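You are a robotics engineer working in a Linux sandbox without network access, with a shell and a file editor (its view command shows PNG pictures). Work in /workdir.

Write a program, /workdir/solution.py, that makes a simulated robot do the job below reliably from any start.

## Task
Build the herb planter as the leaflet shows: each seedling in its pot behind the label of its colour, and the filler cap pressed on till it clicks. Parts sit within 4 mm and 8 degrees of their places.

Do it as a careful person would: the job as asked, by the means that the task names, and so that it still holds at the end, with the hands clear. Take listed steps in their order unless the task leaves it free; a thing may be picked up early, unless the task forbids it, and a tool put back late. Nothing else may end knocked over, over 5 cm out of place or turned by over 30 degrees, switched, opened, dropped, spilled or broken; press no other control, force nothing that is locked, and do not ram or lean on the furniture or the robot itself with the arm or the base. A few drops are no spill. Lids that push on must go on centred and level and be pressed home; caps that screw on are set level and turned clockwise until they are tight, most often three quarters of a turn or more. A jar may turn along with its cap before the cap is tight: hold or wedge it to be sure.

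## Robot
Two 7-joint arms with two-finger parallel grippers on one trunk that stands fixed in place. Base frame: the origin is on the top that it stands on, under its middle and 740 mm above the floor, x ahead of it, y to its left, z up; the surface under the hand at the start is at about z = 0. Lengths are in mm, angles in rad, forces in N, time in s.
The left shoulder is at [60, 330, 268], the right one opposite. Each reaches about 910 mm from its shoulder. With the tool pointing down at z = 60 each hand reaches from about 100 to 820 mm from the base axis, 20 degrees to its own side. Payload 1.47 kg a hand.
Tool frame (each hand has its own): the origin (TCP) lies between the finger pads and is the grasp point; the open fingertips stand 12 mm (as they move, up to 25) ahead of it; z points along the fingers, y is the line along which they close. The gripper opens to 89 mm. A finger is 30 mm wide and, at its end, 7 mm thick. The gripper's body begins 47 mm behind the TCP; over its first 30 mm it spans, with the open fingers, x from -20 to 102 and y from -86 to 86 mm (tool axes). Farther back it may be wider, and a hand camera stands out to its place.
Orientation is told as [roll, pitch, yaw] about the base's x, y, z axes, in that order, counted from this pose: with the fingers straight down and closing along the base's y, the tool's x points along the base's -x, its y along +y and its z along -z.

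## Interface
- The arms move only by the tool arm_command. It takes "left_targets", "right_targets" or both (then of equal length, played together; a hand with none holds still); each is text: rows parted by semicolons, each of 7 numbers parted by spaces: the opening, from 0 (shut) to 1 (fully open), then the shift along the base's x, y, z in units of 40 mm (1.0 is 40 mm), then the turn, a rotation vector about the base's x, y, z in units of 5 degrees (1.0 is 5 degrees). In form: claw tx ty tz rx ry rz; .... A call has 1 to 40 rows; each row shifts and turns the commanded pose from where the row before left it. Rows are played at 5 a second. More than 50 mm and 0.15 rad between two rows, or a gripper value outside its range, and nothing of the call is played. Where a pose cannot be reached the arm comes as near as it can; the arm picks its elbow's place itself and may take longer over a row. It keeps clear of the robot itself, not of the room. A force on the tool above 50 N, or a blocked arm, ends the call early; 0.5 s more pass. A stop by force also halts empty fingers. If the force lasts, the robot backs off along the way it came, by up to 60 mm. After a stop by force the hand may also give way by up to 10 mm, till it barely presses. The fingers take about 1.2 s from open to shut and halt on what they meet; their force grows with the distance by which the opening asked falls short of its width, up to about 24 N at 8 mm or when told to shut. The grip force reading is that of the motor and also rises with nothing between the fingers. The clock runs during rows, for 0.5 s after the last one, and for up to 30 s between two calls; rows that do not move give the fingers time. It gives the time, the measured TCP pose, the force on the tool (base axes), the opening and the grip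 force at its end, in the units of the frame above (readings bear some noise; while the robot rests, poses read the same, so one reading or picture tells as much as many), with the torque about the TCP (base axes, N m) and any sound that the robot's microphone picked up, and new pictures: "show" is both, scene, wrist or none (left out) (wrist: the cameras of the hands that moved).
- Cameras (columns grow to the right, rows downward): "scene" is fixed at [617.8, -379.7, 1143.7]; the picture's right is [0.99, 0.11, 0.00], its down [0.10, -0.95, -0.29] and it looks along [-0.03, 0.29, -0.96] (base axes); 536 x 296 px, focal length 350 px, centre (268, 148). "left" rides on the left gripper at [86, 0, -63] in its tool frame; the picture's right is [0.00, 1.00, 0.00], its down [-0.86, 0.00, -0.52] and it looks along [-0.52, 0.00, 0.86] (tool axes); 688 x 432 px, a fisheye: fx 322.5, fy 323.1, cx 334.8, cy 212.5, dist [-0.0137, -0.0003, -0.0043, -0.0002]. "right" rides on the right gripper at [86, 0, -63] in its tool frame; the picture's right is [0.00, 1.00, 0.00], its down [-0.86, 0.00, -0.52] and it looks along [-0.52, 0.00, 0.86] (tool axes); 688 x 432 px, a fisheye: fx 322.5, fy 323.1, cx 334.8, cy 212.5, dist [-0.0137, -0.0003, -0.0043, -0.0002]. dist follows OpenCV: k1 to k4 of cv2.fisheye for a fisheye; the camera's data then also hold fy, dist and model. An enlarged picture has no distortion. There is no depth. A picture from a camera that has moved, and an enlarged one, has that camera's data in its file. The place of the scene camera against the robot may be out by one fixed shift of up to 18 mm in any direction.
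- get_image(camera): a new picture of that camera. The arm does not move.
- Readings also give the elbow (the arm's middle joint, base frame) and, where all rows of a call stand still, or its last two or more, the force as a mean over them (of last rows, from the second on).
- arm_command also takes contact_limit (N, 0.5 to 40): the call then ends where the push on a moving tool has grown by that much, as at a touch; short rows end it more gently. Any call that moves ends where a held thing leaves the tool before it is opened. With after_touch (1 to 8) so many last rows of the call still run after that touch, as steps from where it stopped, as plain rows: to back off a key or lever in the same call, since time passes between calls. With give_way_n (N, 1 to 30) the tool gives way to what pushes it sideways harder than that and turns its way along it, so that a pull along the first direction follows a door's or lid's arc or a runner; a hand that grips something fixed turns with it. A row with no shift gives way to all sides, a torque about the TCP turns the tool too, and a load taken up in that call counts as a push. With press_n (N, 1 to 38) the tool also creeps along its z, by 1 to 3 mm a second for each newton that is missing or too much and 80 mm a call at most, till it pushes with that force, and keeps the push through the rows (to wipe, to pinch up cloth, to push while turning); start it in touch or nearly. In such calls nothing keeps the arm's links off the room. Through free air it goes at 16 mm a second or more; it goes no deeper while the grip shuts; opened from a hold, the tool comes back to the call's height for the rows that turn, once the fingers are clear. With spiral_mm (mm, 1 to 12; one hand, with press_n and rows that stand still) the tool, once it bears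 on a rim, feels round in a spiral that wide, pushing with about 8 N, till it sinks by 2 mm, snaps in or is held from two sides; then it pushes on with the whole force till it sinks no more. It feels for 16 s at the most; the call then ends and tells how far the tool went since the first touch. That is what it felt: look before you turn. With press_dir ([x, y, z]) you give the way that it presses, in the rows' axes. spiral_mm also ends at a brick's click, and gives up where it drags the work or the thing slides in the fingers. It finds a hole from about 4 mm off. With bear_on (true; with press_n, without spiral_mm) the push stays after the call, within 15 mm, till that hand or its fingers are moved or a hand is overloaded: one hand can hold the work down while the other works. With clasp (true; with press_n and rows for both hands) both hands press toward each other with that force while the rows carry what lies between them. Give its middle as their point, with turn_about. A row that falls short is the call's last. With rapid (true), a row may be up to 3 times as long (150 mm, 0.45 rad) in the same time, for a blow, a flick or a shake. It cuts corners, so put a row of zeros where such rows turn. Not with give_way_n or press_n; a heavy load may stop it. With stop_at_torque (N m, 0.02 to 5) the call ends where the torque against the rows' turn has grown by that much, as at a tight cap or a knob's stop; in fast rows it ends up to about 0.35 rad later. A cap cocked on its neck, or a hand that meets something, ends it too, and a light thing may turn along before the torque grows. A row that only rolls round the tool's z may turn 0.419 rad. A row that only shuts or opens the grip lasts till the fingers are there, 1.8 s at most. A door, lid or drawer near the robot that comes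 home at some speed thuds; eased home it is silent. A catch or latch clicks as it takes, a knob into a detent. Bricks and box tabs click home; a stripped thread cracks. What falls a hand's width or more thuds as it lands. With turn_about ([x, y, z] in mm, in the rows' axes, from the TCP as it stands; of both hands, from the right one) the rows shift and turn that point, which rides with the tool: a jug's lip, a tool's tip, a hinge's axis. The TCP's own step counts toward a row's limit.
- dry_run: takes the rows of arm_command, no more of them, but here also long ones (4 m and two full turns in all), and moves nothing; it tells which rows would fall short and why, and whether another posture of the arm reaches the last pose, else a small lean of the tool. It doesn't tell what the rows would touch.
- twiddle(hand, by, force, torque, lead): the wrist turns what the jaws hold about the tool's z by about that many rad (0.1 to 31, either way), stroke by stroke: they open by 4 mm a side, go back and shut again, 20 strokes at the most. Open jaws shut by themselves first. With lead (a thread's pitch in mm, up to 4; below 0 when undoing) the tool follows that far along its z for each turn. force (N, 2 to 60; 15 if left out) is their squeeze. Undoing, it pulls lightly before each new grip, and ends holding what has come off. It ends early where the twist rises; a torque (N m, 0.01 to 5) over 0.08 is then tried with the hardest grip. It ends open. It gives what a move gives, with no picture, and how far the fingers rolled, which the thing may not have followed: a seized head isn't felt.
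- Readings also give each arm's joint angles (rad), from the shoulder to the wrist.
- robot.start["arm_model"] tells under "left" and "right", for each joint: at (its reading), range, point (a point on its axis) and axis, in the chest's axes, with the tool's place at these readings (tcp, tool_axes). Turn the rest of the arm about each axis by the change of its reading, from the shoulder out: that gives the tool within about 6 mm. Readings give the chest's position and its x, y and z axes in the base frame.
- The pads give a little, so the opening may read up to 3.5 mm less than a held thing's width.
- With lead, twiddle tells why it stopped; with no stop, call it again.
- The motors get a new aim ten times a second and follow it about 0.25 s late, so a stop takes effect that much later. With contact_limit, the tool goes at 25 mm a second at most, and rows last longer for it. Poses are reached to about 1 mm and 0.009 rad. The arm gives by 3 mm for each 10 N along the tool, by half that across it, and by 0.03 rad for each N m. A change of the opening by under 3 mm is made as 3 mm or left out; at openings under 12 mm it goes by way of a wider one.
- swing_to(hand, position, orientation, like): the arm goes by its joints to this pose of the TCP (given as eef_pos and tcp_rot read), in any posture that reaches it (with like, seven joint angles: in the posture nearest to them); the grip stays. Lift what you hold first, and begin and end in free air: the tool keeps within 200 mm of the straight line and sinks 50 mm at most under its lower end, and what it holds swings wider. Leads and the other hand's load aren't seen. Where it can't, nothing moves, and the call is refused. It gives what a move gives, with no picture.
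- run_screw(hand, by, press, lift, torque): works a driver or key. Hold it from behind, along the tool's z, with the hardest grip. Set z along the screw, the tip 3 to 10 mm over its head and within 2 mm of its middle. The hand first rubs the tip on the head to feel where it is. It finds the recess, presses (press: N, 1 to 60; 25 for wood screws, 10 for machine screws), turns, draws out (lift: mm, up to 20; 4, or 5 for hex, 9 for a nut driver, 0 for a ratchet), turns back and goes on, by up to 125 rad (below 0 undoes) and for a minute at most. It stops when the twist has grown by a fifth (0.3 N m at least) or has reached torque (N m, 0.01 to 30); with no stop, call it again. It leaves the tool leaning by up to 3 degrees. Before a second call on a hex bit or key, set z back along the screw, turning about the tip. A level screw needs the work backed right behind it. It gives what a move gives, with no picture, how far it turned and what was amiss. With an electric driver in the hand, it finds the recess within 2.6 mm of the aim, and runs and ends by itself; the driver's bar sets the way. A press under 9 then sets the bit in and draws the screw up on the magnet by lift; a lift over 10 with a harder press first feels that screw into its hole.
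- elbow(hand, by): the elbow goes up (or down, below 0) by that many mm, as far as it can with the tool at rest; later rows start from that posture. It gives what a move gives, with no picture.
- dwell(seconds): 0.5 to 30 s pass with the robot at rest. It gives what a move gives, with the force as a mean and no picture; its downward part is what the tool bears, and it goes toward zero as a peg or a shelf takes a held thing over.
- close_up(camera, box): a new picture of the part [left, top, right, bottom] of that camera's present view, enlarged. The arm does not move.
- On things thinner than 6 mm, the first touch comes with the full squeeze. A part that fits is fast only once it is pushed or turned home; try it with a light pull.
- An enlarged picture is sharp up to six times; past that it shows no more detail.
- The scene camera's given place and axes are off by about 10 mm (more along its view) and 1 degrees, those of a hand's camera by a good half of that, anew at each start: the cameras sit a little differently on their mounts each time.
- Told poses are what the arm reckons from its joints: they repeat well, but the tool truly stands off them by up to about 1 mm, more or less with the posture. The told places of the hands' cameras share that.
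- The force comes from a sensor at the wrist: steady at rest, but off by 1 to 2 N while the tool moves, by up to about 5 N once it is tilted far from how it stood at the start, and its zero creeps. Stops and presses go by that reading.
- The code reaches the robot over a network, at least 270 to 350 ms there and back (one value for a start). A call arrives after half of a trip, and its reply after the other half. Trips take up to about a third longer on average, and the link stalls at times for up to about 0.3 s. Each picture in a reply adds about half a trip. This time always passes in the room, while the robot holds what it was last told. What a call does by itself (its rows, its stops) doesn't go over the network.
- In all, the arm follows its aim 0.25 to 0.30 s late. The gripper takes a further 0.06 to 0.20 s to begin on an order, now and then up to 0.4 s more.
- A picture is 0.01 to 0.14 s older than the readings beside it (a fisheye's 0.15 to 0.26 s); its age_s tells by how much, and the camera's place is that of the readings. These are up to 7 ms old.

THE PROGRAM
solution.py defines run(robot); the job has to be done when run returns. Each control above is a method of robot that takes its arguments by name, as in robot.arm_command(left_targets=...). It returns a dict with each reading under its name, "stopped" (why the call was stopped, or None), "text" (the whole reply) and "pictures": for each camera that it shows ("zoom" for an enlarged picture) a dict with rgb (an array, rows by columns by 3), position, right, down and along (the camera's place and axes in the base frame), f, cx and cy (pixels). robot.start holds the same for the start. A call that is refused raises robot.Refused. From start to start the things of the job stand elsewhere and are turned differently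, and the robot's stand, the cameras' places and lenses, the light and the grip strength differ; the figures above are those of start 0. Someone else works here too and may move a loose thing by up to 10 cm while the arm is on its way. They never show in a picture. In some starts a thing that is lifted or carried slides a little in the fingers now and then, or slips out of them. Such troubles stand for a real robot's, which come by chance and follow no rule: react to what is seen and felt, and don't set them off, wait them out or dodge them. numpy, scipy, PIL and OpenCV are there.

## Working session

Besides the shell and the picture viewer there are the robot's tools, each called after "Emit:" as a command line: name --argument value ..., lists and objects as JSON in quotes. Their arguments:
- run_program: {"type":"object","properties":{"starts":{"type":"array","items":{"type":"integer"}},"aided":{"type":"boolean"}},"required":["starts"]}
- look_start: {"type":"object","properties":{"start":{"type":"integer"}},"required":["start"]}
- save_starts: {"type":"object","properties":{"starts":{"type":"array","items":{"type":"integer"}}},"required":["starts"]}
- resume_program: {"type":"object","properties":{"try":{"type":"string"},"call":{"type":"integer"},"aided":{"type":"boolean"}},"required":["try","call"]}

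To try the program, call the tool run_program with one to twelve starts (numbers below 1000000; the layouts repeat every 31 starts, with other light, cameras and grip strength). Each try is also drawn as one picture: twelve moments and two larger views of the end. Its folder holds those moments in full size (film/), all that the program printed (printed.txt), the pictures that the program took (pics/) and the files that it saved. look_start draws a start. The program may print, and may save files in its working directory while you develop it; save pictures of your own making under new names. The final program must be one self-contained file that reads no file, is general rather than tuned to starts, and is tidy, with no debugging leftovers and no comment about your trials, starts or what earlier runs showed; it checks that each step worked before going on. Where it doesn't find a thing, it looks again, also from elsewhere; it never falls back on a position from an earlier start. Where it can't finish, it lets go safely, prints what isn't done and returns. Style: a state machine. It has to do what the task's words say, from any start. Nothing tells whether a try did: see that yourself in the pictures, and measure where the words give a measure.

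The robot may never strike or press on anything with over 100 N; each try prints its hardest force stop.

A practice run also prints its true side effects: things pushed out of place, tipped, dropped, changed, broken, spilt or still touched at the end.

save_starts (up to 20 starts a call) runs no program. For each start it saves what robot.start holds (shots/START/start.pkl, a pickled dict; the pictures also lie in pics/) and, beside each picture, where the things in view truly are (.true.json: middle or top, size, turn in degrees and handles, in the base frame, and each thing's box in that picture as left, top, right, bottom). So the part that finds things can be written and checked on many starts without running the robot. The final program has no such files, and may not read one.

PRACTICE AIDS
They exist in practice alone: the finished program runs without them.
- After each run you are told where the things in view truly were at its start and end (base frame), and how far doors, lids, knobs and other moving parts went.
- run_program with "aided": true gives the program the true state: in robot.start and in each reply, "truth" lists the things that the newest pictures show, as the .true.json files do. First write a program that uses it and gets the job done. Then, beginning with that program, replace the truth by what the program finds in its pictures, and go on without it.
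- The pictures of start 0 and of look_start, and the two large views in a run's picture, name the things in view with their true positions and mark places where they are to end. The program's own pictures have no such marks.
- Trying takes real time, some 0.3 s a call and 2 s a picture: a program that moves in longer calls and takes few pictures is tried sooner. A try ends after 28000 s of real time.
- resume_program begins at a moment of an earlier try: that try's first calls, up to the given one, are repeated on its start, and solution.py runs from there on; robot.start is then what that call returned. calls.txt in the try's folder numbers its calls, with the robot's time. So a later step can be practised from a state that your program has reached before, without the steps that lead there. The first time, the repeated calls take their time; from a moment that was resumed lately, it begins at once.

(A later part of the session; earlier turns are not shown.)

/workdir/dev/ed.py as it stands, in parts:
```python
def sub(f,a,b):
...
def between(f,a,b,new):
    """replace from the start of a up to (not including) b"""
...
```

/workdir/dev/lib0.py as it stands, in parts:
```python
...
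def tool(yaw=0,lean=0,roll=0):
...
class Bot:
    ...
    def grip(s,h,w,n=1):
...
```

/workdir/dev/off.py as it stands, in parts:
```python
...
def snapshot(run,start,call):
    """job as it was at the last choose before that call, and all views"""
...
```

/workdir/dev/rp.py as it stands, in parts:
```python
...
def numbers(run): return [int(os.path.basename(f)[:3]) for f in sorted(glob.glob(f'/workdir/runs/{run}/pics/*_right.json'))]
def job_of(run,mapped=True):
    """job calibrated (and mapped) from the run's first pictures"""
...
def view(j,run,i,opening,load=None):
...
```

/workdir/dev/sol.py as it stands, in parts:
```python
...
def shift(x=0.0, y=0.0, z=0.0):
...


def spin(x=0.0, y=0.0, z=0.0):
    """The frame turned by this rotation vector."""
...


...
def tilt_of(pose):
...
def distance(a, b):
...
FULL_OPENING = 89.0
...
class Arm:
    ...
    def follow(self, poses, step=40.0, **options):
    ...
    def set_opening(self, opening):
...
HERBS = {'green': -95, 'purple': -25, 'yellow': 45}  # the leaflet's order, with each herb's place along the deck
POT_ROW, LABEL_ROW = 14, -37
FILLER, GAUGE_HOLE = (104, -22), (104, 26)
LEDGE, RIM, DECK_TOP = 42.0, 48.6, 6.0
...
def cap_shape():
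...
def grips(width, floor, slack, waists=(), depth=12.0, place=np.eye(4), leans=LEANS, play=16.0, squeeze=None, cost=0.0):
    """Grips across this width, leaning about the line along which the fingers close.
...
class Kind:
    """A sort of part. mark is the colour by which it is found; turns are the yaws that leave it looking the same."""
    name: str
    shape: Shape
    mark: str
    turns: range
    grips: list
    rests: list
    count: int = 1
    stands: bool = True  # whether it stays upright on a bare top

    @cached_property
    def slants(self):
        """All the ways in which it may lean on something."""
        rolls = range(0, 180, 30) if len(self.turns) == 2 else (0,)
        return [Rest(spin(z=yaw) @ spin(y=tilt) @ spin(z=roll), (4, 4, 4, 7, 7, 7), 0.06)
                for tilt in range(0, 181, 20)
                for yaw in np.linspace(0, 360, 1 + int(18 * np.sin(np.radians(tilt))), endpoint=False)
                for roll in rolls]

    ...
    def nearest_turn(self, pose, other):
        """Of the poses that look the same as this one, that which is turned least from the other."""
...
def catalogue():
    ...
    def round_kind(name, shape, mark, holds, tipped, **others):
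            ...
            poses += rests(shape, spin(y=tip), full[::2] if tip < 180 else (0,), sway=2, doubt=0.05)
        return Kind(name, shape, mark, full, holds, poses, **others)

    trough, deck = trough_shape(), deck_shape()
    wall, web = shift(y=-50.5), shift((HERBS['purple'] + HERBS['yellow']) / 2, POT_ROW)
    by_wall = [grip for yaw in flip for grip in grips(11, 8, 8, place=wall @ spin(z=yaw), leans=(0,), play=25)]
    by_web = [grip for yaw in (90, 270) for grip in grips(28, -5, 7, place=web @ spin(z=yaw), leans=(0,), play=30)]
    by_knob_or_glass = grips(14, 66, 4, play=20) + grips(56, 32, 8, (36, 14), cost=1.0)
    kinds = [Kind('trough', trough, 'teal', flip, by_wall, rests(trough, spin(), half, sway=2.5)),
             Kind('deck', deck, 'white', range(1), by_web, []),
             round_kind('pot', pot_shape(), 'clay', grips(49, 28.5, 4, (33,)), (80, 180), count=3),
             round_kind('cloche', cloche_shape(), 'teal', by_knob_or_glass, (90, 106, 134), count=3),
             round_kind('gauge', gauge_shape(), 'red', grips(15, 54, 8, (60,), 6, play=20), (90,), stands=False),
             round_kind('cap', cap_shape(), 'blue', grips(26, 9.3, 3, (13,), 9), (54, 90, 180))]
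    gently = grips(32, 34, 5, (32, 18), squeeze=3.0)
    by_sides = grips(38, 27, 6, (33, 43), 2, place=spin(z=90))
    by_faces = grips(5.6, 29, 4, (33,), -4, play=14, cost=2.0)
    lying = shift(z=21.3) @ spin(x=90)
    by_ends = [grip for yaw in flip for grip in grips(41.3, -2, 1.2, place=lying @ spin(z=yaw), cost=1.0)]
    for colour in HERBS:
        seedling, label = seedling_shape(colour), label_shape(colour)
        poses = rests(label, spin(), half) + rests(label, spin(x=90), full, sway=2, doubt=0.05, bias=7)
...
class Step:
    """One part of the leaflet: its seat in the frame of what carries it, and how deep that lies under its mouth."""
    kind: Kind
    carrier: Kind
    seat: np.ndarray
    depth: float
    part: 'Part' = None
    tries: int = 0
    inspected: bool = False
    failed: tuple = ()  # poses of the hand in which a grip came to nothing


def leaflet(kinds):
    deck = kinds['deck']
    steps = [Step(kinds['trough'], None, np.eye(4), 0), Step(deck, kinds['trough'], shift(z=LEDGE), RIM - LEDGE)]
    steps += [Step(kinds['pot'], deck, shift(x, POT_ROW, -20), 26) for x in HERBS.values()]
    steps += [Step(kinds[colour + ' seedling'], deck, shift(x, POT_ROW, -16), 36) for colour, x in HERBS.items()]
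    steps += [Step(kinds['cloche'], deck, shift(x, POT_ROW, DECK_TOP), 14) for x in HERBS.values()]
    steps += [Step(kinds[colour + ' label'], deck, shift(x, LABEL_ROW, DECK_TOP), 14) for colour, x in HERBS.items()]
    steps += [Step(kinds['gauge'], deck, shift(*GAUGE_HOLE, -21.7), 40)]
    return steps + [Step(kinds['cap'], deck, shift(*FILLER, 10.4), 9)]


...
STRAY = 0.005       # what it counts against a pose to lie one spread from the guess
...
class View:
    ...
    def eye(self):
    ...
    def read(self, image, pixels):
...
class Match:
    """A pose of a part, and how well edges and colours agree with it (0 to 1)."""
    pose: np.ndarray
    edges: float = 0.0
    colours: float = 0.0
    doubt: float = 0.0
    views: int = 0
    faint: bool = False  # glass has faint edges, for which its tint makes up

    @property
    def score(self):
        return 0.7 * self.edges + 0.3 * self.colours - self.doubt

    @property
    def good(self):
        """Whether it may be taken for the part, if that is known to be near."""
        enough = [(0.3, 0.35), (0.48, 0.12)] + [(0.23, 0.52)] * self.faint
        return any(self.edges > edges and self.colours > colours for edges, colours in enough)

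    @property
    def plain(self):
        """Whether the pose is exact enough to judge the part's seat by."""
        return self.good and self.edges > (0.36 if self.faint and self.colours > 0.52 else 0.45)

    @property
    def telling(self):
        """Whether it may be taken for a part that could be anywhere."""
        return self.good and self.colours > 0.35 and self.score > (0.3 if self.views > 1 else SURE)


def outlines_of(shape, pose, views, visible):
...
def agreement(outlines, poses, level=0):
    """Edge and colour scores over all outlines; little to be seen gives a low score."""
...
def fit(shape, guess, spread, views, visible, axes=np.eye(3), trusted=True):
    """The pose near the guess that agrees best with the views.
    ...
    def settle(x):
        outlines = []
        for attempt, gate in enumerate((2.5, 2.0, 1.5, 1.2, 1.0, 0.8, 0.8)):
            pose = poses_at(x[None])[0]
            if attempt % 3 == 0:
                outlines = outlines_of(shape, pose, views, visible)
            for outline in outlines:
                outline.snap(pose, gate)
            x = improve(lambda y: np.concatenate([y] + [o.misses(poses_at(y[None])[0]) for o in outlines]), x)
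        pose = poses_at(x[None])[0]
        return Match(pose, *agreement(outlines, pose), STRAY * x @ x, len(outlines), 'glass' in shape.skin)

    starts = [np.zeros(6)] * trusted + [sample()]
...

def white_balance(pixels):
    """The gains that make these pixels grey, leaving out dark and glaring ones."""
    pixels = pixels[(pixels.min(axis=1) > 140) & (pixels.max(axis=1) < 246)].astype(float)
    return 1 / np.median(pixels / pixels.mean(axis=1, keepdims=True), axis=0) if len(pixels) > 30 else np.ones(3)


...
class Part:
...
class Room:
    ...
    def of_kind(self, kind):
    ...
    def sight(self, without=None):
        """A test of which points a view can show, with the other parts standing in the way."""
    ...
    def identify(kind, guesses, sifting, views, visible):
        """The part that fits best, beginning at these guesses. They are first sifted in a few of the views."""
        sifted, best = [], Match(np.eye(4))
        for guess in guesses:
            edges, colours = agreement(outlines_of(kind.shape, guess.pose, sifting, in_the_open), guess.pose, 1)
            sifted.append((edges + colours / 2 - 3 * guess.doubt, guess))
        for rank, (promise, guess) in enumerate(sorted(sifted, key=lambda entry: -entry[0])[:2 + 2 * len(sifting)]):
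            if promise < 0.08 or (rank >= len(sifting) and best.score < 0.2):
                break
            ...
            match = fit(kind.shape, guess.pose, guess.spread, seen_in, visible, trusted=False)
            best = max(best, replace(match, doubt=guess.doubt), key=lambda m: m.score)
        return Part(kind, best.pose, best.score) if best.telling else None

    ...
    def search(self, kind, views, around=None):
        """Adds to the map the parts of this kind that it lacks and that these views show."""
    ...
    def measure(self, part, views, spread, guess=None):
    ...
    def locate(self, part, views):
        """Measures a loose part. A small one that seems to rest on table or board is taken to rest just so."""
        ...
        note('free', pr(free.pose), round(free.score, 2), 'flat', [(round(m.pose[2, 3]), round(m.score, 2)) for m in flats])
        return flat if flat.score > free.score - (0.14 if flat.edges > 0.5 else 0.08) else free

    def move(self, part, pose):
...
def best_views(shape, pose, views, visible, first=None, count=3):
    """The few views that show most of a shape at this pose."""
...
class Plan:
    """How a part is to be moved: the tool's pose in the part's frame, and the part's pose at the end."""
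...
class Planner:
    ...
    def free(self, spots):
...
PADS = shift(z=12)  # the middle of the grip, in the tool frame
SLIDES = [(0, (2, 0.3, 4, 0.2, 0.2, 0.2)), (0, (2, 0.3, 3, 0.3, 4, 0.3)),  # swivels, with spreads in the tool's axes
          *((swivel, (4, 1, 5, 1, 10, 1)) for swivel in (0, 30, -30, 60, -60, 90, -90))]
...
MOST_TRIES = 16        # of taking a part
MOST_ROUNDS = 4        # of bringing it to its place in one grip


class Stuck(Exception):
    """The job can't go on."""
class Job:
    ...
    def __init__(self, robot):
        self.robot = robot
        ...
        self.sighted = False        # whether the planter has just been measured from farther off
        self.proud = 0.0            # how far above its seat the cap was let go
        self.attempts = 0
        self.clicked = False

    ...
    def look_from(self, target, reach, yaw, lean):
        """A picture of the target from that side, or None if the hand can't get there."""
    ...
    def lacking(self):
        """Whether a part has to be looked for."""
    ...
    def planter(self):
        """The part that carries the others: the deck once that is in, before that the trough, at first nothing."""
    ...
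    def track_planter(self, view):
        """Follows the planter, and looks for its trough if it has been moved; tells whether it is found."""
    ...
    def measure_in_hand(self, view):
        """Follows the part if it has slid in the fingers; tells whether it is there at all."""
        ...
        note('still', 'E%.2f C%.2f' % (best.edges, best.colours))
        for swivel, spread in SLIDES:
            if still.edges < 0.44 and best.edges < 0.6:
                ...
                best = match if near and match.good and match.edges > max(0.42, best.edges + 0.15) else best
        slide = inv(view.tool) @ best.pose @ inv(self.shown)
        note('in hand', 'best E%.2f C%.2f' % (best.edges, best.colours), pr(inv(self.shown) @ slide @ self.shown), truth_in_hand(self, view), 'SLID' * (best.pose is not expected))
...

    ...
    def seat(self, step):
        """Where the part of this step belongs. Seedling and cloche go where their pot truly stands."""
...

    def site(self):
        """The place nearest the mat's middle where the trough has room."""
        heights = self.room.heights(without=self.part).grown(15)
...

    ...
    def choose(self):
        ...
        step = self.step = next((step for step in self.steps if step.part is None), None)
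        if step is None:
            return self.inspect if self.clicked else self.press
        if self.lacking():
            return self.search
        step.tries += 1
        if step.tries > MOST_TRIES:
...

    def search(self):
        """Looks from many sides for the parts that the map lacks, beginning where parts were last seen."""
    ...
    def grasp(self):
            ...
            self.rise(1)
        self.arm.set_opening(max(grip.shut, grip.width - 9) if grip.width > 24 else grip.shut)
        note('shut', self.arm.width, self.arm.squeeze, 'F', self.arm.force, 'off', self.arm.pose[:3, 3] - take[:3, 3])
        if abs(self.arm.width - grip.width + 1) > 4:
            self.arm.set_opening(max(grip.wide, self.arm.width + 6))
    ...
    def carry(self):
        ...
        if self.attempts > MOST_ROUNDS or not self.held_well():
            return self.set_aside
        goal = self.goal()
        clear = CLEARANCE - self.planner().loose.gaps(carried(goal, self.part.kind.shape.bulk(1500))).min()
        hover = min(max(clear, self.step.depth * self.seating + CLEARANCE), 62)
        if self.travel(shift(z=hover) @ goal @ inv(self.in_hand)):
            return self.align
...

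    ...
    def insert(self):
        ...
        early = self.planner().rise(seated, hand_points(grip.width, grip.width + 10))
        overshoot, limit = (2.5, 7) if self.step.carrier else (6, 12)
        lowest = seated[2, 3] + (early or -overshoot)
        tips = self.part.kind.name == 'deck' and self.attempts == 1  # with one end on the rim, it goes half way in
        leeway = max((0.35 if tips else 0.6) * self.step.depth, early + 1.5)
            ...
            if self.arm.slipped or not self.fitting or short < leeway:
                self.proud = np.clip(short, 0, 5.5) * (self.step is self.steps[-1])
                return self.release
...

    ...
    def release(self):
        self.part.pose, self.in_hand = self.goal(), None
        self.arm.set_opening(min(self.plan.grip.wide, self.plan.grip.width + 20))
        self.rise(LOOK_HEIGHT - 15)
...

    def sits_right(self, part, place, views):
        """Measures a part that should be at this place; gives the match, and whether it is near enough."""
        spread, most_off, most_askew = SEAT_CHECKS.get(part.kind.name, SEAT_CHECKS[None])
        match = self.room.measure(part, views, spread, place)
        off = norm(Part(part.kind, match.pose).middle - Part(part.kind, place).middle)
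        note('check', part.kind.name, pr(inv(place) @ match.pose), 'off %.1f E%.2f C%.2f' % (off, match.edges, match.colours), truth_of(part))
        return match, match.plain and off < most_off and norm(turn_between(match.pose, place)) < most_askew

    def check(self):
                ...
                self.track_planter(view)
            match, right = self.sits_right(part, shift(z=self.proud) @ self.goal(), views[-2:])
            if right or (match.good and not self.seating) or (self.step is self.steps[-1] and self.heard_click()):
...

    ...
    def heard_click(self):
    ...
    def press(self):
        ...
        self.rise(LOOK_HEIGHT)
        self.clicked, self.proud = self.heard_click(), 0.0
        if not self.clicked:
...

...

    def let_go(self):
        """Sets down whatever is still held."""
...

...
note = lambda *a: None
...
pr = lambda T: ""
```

```bash
cd /workdir/dev; cat > t55.py <<'E'
from rp import *
import sys
FLIP=shift(z=13.5)@spin(y=180)@shift(z=-13.5)
def both(k,pose,V,vis,tag):
    out=[]
    for g in (pose,pose@FLIP):
        m=fit(k.shape,g,(2.5,2.5,2.5,1,1,1),V,vis); O=outlines_of(k.shape,m.pose,V,vis); w=sum(o.weight for o in O)
        out.append((m,w))
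    (a,wa),(b,wb)=out
    print('  %-8s up E%.2f C%.2f w%3.0f | flip E%.2f C%.2f w%3.0f | dE %.2f  ratio %.2f'%(tag,a.edges,a.colours,wa,b.edges,b.colours,wb,b.edges-a.edges,b.edges*wb/(a.edges*wa+1e-9)),flush=True)
for run in sys.argv[1:]:
    j=job_of(run); k=j.kinds['cap']; p=j.room.of_kind(k)[0]; N=numbers(run); vis=j.room.sight(without=p); print(run,p.middle)
    V=[view(j,run,i,89) for i in N[1:12]]; both(k,p.pose,best_views(k.shape,p.pose,V,vis),vis,'survey')
    n=0
    for i in N[-30:]:
        v=view(j,run,i,42)
        if norm((v.tool[:3,3]-p.middle)[:2])<12 and v.tool[2,3]>45 and n<2: both(k,p.pose,[v],vis,str(i)); n+=1
    if run=='035_start55':
        pose=shift(686.8,-205.4,-5.5); j.room.parts=[]; vis=j.room.sight(); print(' inverted:')
        for I,w in (((435,438,441),89),((435,),89),((438,),89),((441,),89),((445,),42),((447,),42),((445,447),42)): both(k,pose,[view(j,run,i,w) for i in I],vis,str(I[0])+'+'*(len(I)-1))
        both(k,shift(529,-287,52.5),[view(j,run,467,42)],vis,'on neck')
E
(python3 t55.py 035_start55 035_start56 035_start57 035_start58 > /tmp/a.txt 2>&1 &  python3 t55.py 035_start59 035_start61 035_start62 035_start63 > /tmp/b.txt 2>&1; wait); cat /tmp/a.txt /tmp/b.txt
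```

```text
035_start55 [781.86 -66.39  21.06]
  survey   up E0.73 C0.86 w334 | flip E0.57 C0.87 w452 | dE -0.17  ratio 1.05
  419      up E0.87 C0.88 w179 | flip E0.63 C0.85 w250 | dE -0.24  ratio 1.01
  421      up E0.77 C0.91 w249 | flip E0.55 C0.88 w350 | dE -0.22  ratio 1.00
 inverted:
  435++    up E0.84 C0.68 w420 | flip E0.78 C0.73 w578 | dE -0.06  ratio 1.27
  435      up E0.84 C0.69 w147 | flip E0.75 C0.70 w203 | dE -0.08  ratio 1.25
  438      up E0.79 C0.63 w140 | flip E0.79 C0.72 w194 | dE 0.00  ratio 1.39
  441      up E0.80 C0.64 w132 | flip E0.71 C0.67 w184 | dE -0.09  ratio 1.23
  445      up E0.80 C0.70 w207 | flip E0.78 C0.73 w289 | dE -0.02  ratio 1.36
  447      up E0.79 C0.81 w263 | flip E0.75 C0.82 w350 | dE -0.04  ratio 1.26
  445+     up E0.80 C0.78 w468 | flip E0.77 C0.80 w637 | dE -0.02  ratio 1.32
  on neck  up E0.73 C0.84 w209 | flip E0.67 C0.85 w294 | dE -0.06  ratio 1.29
035_start56 [751.43 -67.98  20.26]
  survey   up E0.63 C0.90 w355 | flip E0.48 C0.90 w479 | dE -0.16  ratio 1.01
  523      up E0.83 C0.93 w196 | flip E0.61 C0.93 w272 | dE -0.21  ratio 1.03
  525      up E0.78 C0.95 w277 | flip E0.56 C0.96 w389 | dE -0.21  ratio 1.02
035_start57 [765.91 -75.14  19.84]
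  survey   up E0.70 C0.86 w349 | flip E0.54 C0.90 w471 | dE -0.16  ratio 1.04
  414      up E0.87 C0.92 w202 | flip E0.63 C0.90 w281 | dE -0.24  ratio 1.01
  416      up E0.81 C0.92 w290 | flip E0.58 C0.94 w406 | dE -0.23  ratio 1.00
035_start58 [765.04 -73.78  21.07]
  survey   up E0.72 C0.90 w345 | flip E0.53 C0.88 w466 | dE -0.19  ratio 0.99
  433      up E0.88 C0.92 w196 | flip E0.64 C0.92 w271 | dE -0.24  ratio 1.01
  435      up E0.78 C0.94 w273 | flip E0.56 C0.95 w382 | dE -0.22  ratio 1.01
035_start59 [765.57 -74.33  20.48]
  survey   up E0.77 C0.91 w355 | flip E0.59 C0.91 w480 | dE -0.18  ratio 1.03
  419      up E0.87 C0.93 w204 | flip E0.64 C0.93 w284 | dE -0.23  ratio 1.02
  421      up E0.78 C0.95 w295 | flip E0.56 C0.96 w414 | dE -0.22  ratio 1.01
035_start61 [782.62 -72.3   20.58]
  survey   up E0.71 C0.88 w339 | flip E0.55 C0.88 w459 | dE -0.16  ratio 1.04
  436      up E0.85 C0.93 w182 | flip E0.63 C0.95 w254 | dE -0.23  ratio 1.02
  438      up E0.71 C0.94 w256 | flip E0.51 C0.92 w359 | dE -0.20  ratio 1.00
035_start62 [765.85 -73.61  20.23]
  survey   up E0.69 C0.90 w343 | flip E0.53 C0.89 w462 | dE -0.16  ratio 1.03
  435      up E0.85 C0.93 w194 | flip E0.63 C0.92 w269 | dE -0.22  ratio 1.03
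  437      up E0.73 C0.93 w270 | flip E0.52 C0.94 w377 | dE -0.21  ratio 1.00
035_start63 [765.63 -73.3   19.02]
  survey   up E0.71 C0.88 w346 | flip E0.54 C0.90 w467 | dE -0.16  ratio 1.04
  414      up E0.85 C0.92 w196 | flip E0.61 C0.91 w273 | dE -0.24  ratio 1.00
  416      up E0.82 C0.96 w275 | flip E0.60 C0.94 w385 | dE -0.22  ratio 1.03
```

```bash
cd /workdir/dev; cp -r src src_v7; cat > /tmp/e.py <<'E'
from ed import *
p='35_parts.py'; v='40_view.py'; r='50_room.py'; j='70_job.py'
# --- the cap's look-alike
sub(p,"""    stands: bool = True  # whether it stays upright on a bare top
""","""    stands: bool = True      # whether it stays upright on a bare top
    twin: np.ndarray = None  # how it is turned over where it looks much the same from above either way up
""")
sub(p,"""             round_kind('cap', cap_shape(), 'blue', grips(26, 9.3, 3, (13,), 9), (54, 90, 180))]""",
"""             round_kind('cap', cap_shape(), 'blue', grips(26, 9.3, 3, (13,), 9), (54, 90, 180), twin=on_head)]""")
sub(p,"""    kinds = [Kind('trough'""","""    on_head = shift(z=27) @ spin(y=180)
    kinds = [Kind('trough'""")
sub(v,"""    faint: bool = False  # glass has faint edges, for which its tint makes up
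""","""    faint: bool = False  # glass has faint edges, for which its tint makes up
    length: float = 0.0  # of the edges that should show, in pixels
""")
sub(v,"""        return Match(pose, *agreement(outlines, pose), STRAY * x @ x, len(outlines), 'glass' in shape.skin)
""","""        return Match(pose, *agreement(outlines, pose), STRAY * x @ x, len(outlines), 'glass' in shape.skin,
                     sum(outline.weight for outline in outlines))
""")
sub(v,"def white_balance(pixels):",'''def right_way_up(kind, match, views, visible):
    """A cap on its head shows all the edges of an upright one; only the further edges of its plug tell it apart."""
    if kind.twin is None or not match.good or 30 < tilt_of(match.pose) < 150:
        return match
    twin = fit(kind.shape, match.pose @ kind.twin, (2.5, 2.5, 2.5, 1, 1, 1), views, visible)
    upright, inverted = sorted((match, twin), key=lambda m: tilt_of(m.pose))
    note('way up', round(inverted.edges * inverted.length / (upright.edges * upright.length + 1e-9), 2))
    return inverted if inverted.edges * inverted.length > 1.14 * upright.edges * upright.length else upright


def white_balance(pixels):''')
sub(r,"""            best = max(best, replace(match, doubt=guess.doubt), key=lambda m: m.score)
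""","""            match = right_way_up(kind, match, seen_in, visible)
            best = max(best, replace(match, doubt=guess.doubt), key=lambda m: m.score)
""")
sub(r,"""        return flat if flat.score > free.score - (0.14 if flat.edges > 0.5 else 0.08) else free
""","""        best = flat if flat.score > free.score - (0.14 if flat.edges > 0.5 else 0.08) else free
        return right_way_up(kind, best, views, self.sight(without=part))
""")
sub(j,"""        match = self.room.measure(part, views, spread, place)
""","""        match = self.room.measure(part, views, spread, place)
        match = right_way_up(part.kind, match, views, self.room.sight(without=part))
""")
# --- steps
between(p,"    depth: float\n    part: 'Part' = None","\n\n\ndef leaflet",'''    depth: float
    under: 'Step' = None     # the step whose part this one covers
    overshoot: float = 2.5   # how far the hand goes on once the part should rest
    part: 'Part' = None
    proud: float = 0.0       # how far above its seat the part was left, to be pressed home
    tries: int = 0
    inspected: bool = False
    failed: tuple = ()       # poses of the hand in which a grip came to nothing''')
between(p,"    deck = kinds['deck']\n    steps = [Step(","\n\n# ---",'''    trough, deck, herbs = kinds['trough'], kinds['deck'], HERBS.items()
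    pots = [Step(kinds['pot'], deck, shift(x, POT_ROW, -20), 26, overshoot=0) for _, x in herbs]
    seedlings = [Step(kinds[colour + ' seedling'], deck, shift(x, POT_ROW, -16), 36, pot)
                 for (colour, x), pot in zip(herbs, pots)]
    cloches = [Step(kinds['cloche'], deck, shift(x, POT_ROW, DECK_TOP), 14, seedling)
               for (_, x), seedling in zip(herbs, seedlings)]
    labels = [Step(kinds[colour + ' label'], deck, shift(x, LABEL_ROW, DECK_TOP), 14) for colour, x in herbs]
    return [Step(trough, None, np.eye(4), 0, overshoot=6), Step(deck, trough, shift(z=LEDGE), RIM - LEDGE),
            *pots, *seedlings, *cloches, *labels,
            Step(kinds['gauge'], deck, shift(*GAUGE_HOLE, -21.7), 40), Step(kinds['cap'], deck, shift(*FILLER, 10.4), 9)]
''') if False else None
s=open('src/'+p).read(); i=s.index("    deck = kinds['deck']\n    steps = [Step(")
open('src/'+p,'w').write(s[:i]+'''    trough, deck, herbs = kinds['trough'], kinds['deck'], HERBS.items()
    pots = [Step(kinds['pot'], deck, shift(x, POT_ROW, -20), 26, overshoot=0) for _, x in herbs]
    seedlings = [Step(kinds[colour + ' seedling'], deck, shift(x, POT_ROW, -16), 36, under=pot)
                 for (colour, x), pot in zip(herbs, pots)]
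    cloches = [Step(kinds['cloche'], deck, shift(x, POT_ROW, DECK_TOP), 14, under=seedling)
               for (_, x), seedling in zip(herbs, seedlings)]
    labels = [Step(kinds[colour + ' label'], deck, shift(x, LABEL_ROW, DECK_TOP), 14) for colour, x in herbs]
    gauge = Step(kinds['gauge'], deck, shift(*GAUGE_HOLE, -21.7), 40)
    cap = Step(kinds['cap'], deck, shift(*FILLER, 10.4), 9)
    return [Step(trough, None, np.eye(4), 0, overshoot=6), Step(deck, trough, shift(z=LEDGE), RIM - LEDGE),
            *pots, *seedlings, *cloches, *labels, gauge, cap]
''')
# --- job
sub(j,"""MOST_ROUNDS = 4        # of bringing it to its place in one grip
""","""MOST_ROUNDS = 4        # of bringing it to its place in one grip
MOST_PRESSINGS = 3     # of the cap, which is looked at anew in between
""")
sub(j,"""        self.proud = 0.0            # how far above its seat the cap was let go
        self.attempts = 0
""","""        self.doubtful = []          # steps whose parts seem to have left their seats
        self.attempts = self.pressings = 0
""")
sub(j,"""        if step is None:
            return self.inspect if self.clicked else self.press
        if self.lacking():
            return self.search
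""","""        if step and self.lacking():
            return self.search
        if self.doubtful:
            return self.check_again
        if step is None and not self.clicked:
            return self.press
        if any(not other.inspected for other in self.uncovered() if step is None or step.under is other):
            return self.inspect
        if step is None:
            return self.leave
""")
sub(j,"""    def site(self):
""",'''    def uncovered(self):
        """The steps, but for the cap's, whose parts sit in the deck with nothing over them."""
        covered = [step.under for step in self.steps if step.part]
        return [step for step in self.steps[2:-1] if step.part and step not in covered]

    def site(self):
''')
sub(j,"""        self.arm.set_opening(max(grip.shut, grip.width - 9) if grip.width > 24 else grip.shut)
""","""        self.arm.set_opening(max(grip.shut, grip.width - 9) if grip.width > 24 else grip.shut)
        self.arm.follow([self.arm.pose])  # the fingers may be late
""")
sub(j,"""            return self.set_aside
        goal = self.goal()
""","""            return self.set_aside
        if self.seating and self.step.under:
            self.step.under.inspected = False  # a try that fails may knock it
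        goal = self.goal()
""")
sub(j,"""        overshoot, limit = (2.5, 7) if self.step.carrier else (6, 12)
        lowest = seated[2, 3] + (early or -overshoot)
""","""        lowest, limit = seated[2, 3] + (early or -self.step.overshoot), 7 if self.step.carrier else 12
""")
sub(j,"self.proud = np.clip(short, 0, 5.5) * (self.step is self.steps[-1])","self.step.proud = np.clip(short, 0, 5.5) * (self.step is self.steps[-1])")
sub(j,"""        self.part.pose, self.in_hand = self.goal(), None
""","""        self.part.pose, self.in_hand, self.step.inspected = self.goal(), None, False
""")
sub(j,"shift(z=self.proud) @ self.goal()","shift(z=self.step.proud) @ self.goal()")
between(j,"        self.clicked, self.proud = self.heard_click(), 0.0","    def let_go(self):",'''        self.clicked, self.steps[-1].proud, self.pressings = self.heard_click(), 0.0, self.pressings + 1
        if not self.clicked and self.pressings == MOST_PRESSINGS:
            raise Stuck('the cap does not click')
        self.doubtful += [] if self.clicked else self.steps[-1:]
        for step in self.steps:
            step.inspected = False
        return self.choose

    def inspect(self):
        """A look from two sides at the parts in the deck, before they are covered and once all is done."""
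        self.arm.set_opening(FULL_OPENING)
        views = list(filter(None, (self.look_from(self.planter().middle, 270, yaw, -5) for yaw in (100, 260))))
        for view in views:
            self.track_planter(view)
        for step in self.uncovered():
            step.inspected, place = True, step.kind.nearest_turn(self.seat(step), step.part.pose)
            if not (views and self.sits_right(step.part, place, views)[1]):
                self.doubtful.append(step)
        return self.choose

    def check_again(self):
        """A part that seems to have left its seat is checked like one that has just been let go."""
        self.arm.set_opening(FULL_OPENING)
        self.step = self.doubtful.pop()
        self.part, self.step.part, self.step.part.placed = self.step.part, None, False
        self.plan, self.seating = replace(self.plan, goal=self.part.pose), True
        return self.check

''')
sub(j,"self.part, self.step.part, self.step.part.placed = self.step.part, None, False","self.part, self.step.part = self.step.part, None\n        self.part.placed = False")
between(j,"        for swivel, spread in SLIDES:","        slide = inv(view.tool)",'''        unswivelled = still.edges
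        for swivel, spread in SLIDES:
            if still.edges < 0.44 and best.edges < 0.6:
                guess = view.tool @ PADS @ spin(y=swivel) @ inv(PADS) @ self.shown
                match = fit(shape, guess, spread, [view], beside_fingers, view.tool[:3, :3])
                near = distance(match.pose @ inv(self.shown) @ PADS, view.tool @ PADS) < 11
                to_beat = max(best.edges, unswivelled if swivel else 0) + 0.15
                best = match if near and match.good and match.edges > max(0.42, to_beat) else best
                unswivelled = max(unswivelled, 0 if swivel else match.edges)
''')
E
PYTHONPATH=. python3 /tmp/e.py && ./mk.sh && python3 lint.py sol.py; tail -c 300 src/35_parts.py; head -3 src/40_view.py; sed -i 's/ms=\[fit/ms=[fit/' off.py; python3 t48.py 2>&1 | cut -c1-260
```

```text
long 1130 133 note('search', kind.name, wanted, len(views), [(p.middle.round(), roun
long 1180 124 note('free', pr(free.pose), round(free.score, 2), 'flat', [(round(m.po
long 1199 132 note('gone', part.kind.name, part.middle.round(), outline.edge_score(p
long 1460 173 note('travel', goal[:3, 3], 'top', max(p[2, 3] for p in way), 'off', d
long 1467 185 note('descend', round(depth, 1), 'left', round(self.arm.pose[2, 3] - e
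long 1558 179 note('in hand', 'best E%.2f C%.2f' % (best.edges, best.colours), pr(in
long 1656 145 note('calibrated', pr(match.pose), round(match.edges, 2), 'mount', pr(
long 1700 283 note('plan' if direct else 'detour', self.part.kind.name, self.part.mi
long 1846 125 note('held', pr(inv(squashed) @ self.shown), 'E%.2f C%.2f' % (match.ed
long 1963 142 note('check', part.kind.name, pr(inv(place) @ match.pose), 'off %.1f E
unused global run
undefined set()
    gauge = Step(kinds['gauge'], deck, shift(*GAUGE_HOLE, -21.7), 40)
    cap = Step(kinds['cap'], deck, shift(*FILLER, 10.4), 9)
    return [Step(trough, None, np.eye(4), 0, overshoot=6), Step(deck, trough, shift(z=LEDGE), RIM - LEDGE),
            *pots, *seedlings, *cloches, *labels, gauge, cap]

# ---------------------------------------------------------------------------------------------------- pictures

(117.0 -215.9 -0.5) r(-0.1 0.2 -0.0) 0.5423313055607191 0.7378227757674259
(27.1 0.0 46.3) r(-153.8 37.6 38.8)
309 (129.2 -209.1 395.3) r(-0.0 -45.0 -149.7) still [0.08 0.  ]
[(-90, np.float64(0.25), np.float64(0.0)), (-75, np.float64(0.37), np.float64(0.0)), (-60, np.float64(0.36), np.float64(0.0)), (-45, np.float64(0.3), np.float64(0.0)), (-30, np.float64(0.14), np.float64(0.0)), (-15, np.float64(0.18), np.float64(0.0)), (0, np.f
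(-1.7 -0.1 3.4) r(-0.0 60.7 -0.0)
312 (489.8 -259.8 158.2) r(-0.2 -45.1 -149.8) still [0.03 0.  ]
[(-90, np.float64(0.16), np.float64(0.0)), (-75, np.float64(0.23), np.float64(0.0)), (-60, np.float64(0.09), np.float64(0.0)), (-45, np.float64(0.08), np.float64(0.0)), (-30, np.float64(0.09), np.float64(0.0)), (-15, np.float64(0.1), np.float64(0.0)), (0, np.f
(-1.8 0.1 3.4) r(-0.1 60.6 -0.3)
315 (490.9 -258.9 122.2) r(0.0 -44.7 -149.9) still [-0.04  0.  ]
[(-90, np.float64(0.15), np.float64(0.17)), (-75, np.float64(0.3), np.float64(0.19)), (-60, np.float64(0.27), np.float64(0.14)), (-45, np.float64(0.14), np.float64(0.0)), (-30, np.float64(0.13), np.float64(0.0)), (-15, np.float64(0.22), np.float64(0.0)), (0, n
(-3.3 0.1 2.6) r(-0.2 64.1 -0.4)
317 (488.8 -259.7 119.9) r(0.0 -44.8 -149.9) still [-0.  0.]
[(-90, np.float64(0.13), np.float64(0.25)), (-75, np.float64(0.31), np.float64(0.24)), (-60, np.float64(0.2), np.float64(0.19)), (-45, np.float64(0.1), np.float64(0.0)), (-30, np.float64(0.12), np.float64(0.0)), (-15, np.float64(0.17), np.float64(0.0)), (0, np
(-3.5 0.1 2.3) r(-0.3 64.4 -0.6)
349 (487.3 -260.1 157.6) r(0.1 -45.1 -149.8) still [-0.  0.]
[(-90, np.float64(0.24), np.float64(0.19)), (-75, np.float64(0.24), np.float64(0.18)), (-60, np.float64(0.18), np.float64(0.15)), (-45, np.float64(0.13), np.float64(0.0)), (-30, np.float64(0.18), np.float64(0.0)), (-15, np.float64(0.18), np.float64(0.0)), (0, 
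(-5.1 0.2 -0.9) r(-0.3 63.9 -0.6)
```

```bash
cd /workdir/dev; cat > t56.py <<'E'
from rp import *
def held(j,kind,part,v,w,gi):
    j.part=part; g=gi; j.plan=Plan(g,np.eye(4),np.eye(4),0); j.in_hand=inv(v.tool)@part.pose
    sq=np.diag([1,w/g.width if g.shut else 1,1,1])@j.in_hand
    j.shown=inv(v.tool)@fit(kind.shape,v.tool@sq,(.6,.5,.5,.4,.4,.4),[v],beside_fingers,v.tool[:3,:3]).pose
def measure(j,v,w):
    j.arm.reading=dict(j.arm.reading,right_gripper_width=w,right_grip_force=20); before=j.shown
    r=j.measure_in_hand(v); print('  ',r,j.seen,pr(j.shown@inv(before)))
run='035_start60'; j=job_of(run); k=j.kinds['green seedling']; part=j.room.of_kind(k)[0]
part.pose=j.room.locate(part,[view(j,run,i,48) for i in (199,201)]).pose
for w in (29.5,31.5,32.5,33.5,34.5):
    held(j,k,part,view(j,run,206,w),w,k.grips[0]); print(w,end=''); measure(j,view(j,run,208,29.5),29.5)
j,V=snapshot(30,42,286); k=j.kinds['cloche']; run='029_start42'
for i in (309,312,315):
    v=view(j,run,307,55.6); part=Part(k,fit(k.shape,shift(117.5,-215.7,0),(1,1,1,.5,.5,.5),[v],beside_fingers).pose)
    held(j,k,part,v,55.6,k.grips[-1]); print(i,end=''); measure(j,view(j,run,i,55.6),55.6)
sol.note=lambda *a: print('   ',*a) if a[0] in('way up','search') else None
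run='035_start55'; j=job_of(run); k=j.kinds['cap']; j.room.parts=[]
j.room.search(k,[view(j,run,i,89) for i in (435,438,441)],np.array([650,-180,0])); print(pr(j.room.parts[-1].pose))
j.room.parts=[]; j.room.search(k,[view(j,run,430,0)]); print([pr(p.pose) for p in j.room.parts])
CAP={56:(541,-300),57:(538,-304),58:(535,-298),59:(534,-306),61:(530,-301),62:(538,-295),63:(532,-302),55:(529,-287)}
for s,xy in CAP.items():
    run=f'035_start{s}'; j=job_of(run); k=j.kinds['cap']; j.room.parts=[]; N=numbers(run); i=N[-3] if s!=55 else N[-1]
    for i in ([N[-3],N[-2],N[-1]] if s!=55 else N[-1:]):
        v=view(j,run,i,42); p=Part(k,shift(*xy,56)); m=j.room.measure(p,[v],(2.5,2.5,2,1.5,1.5,2)); print(s,i,'E%.2f'%m.edges,end='')
        right_way_up(k,m,[v],j.room.sight())
E
python3 t56.py
```

```text
29.5   True True (0.0 0.0 0.0) r(-0.0 0.0 -0.0)
31.5   True True (0.0 0.0 0.0) r(-0.0 0.0 -0.0)
32.5   True True (-0.0 0.0 -0.0) r(-0.0 0.0 0.0)
33.5   True True (-0.0 0.0 0.0) r(0.0 0.0 -0.0)
34.5   True True (-0.0 0.0 0.0) r(0.0 0.0 0.0)
309   True True (-1.4 -0.3 3.1) r(0.3 58.7 1.1)
312   True True (-1.8 0.1 3.4) r(-0.1 60.7 -0.3)
315   True True (-3.3 0.1 2.6) r(-0.2 64.2 -0.4)
    way up 1.28
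    way up 1.26
    way up 1.28
    search cap 1 3 [(array([ 687., -205.,    9.]), 180, np.float64(0.77))]
(686.9 -205.4 18.9) r(179.9 -0.3 -180.0)
    way up 1.46
    way up 1.42
    way up 1.33
    search cap 1 1 [(array([ 687., -205.,   11.]), 180, np.float64(0.78))]
['(686.7 -205.3 20.7) r(179.9 0.0 180.0)']
56 562 E0.0056 566 E0.78    way up 1.08
56 569 E0.70    way up 1.11
57 433 E0.83    way up 1.01
57 445 E0.81    way up 1.09
57 448 E0.74    way up 1.09
58 452 E0.76    way up 1.01
58 464 E0.80    way up 1.08
58 467 E0.73    way up 1.11
59 437 E0.80    way up 1.02
59 450 E0.82    way up 1.09
59 453 E0.74    way up 1.12
61 455 E0.83    way up 1.02
61 468 E0.79    way up 1.08
61 471 E0.73    way up 1.14
62 454 E0.76    way up 1.02
62 467 E0.78    way up 1.11
62 470 E0.72    way up 1.12
63 433 E0.80    way up 1.04
63 445 E0.78    way up 1.12
63 448 E0.68    way up 1.12
55 467 E0.70    way up 1.32
```

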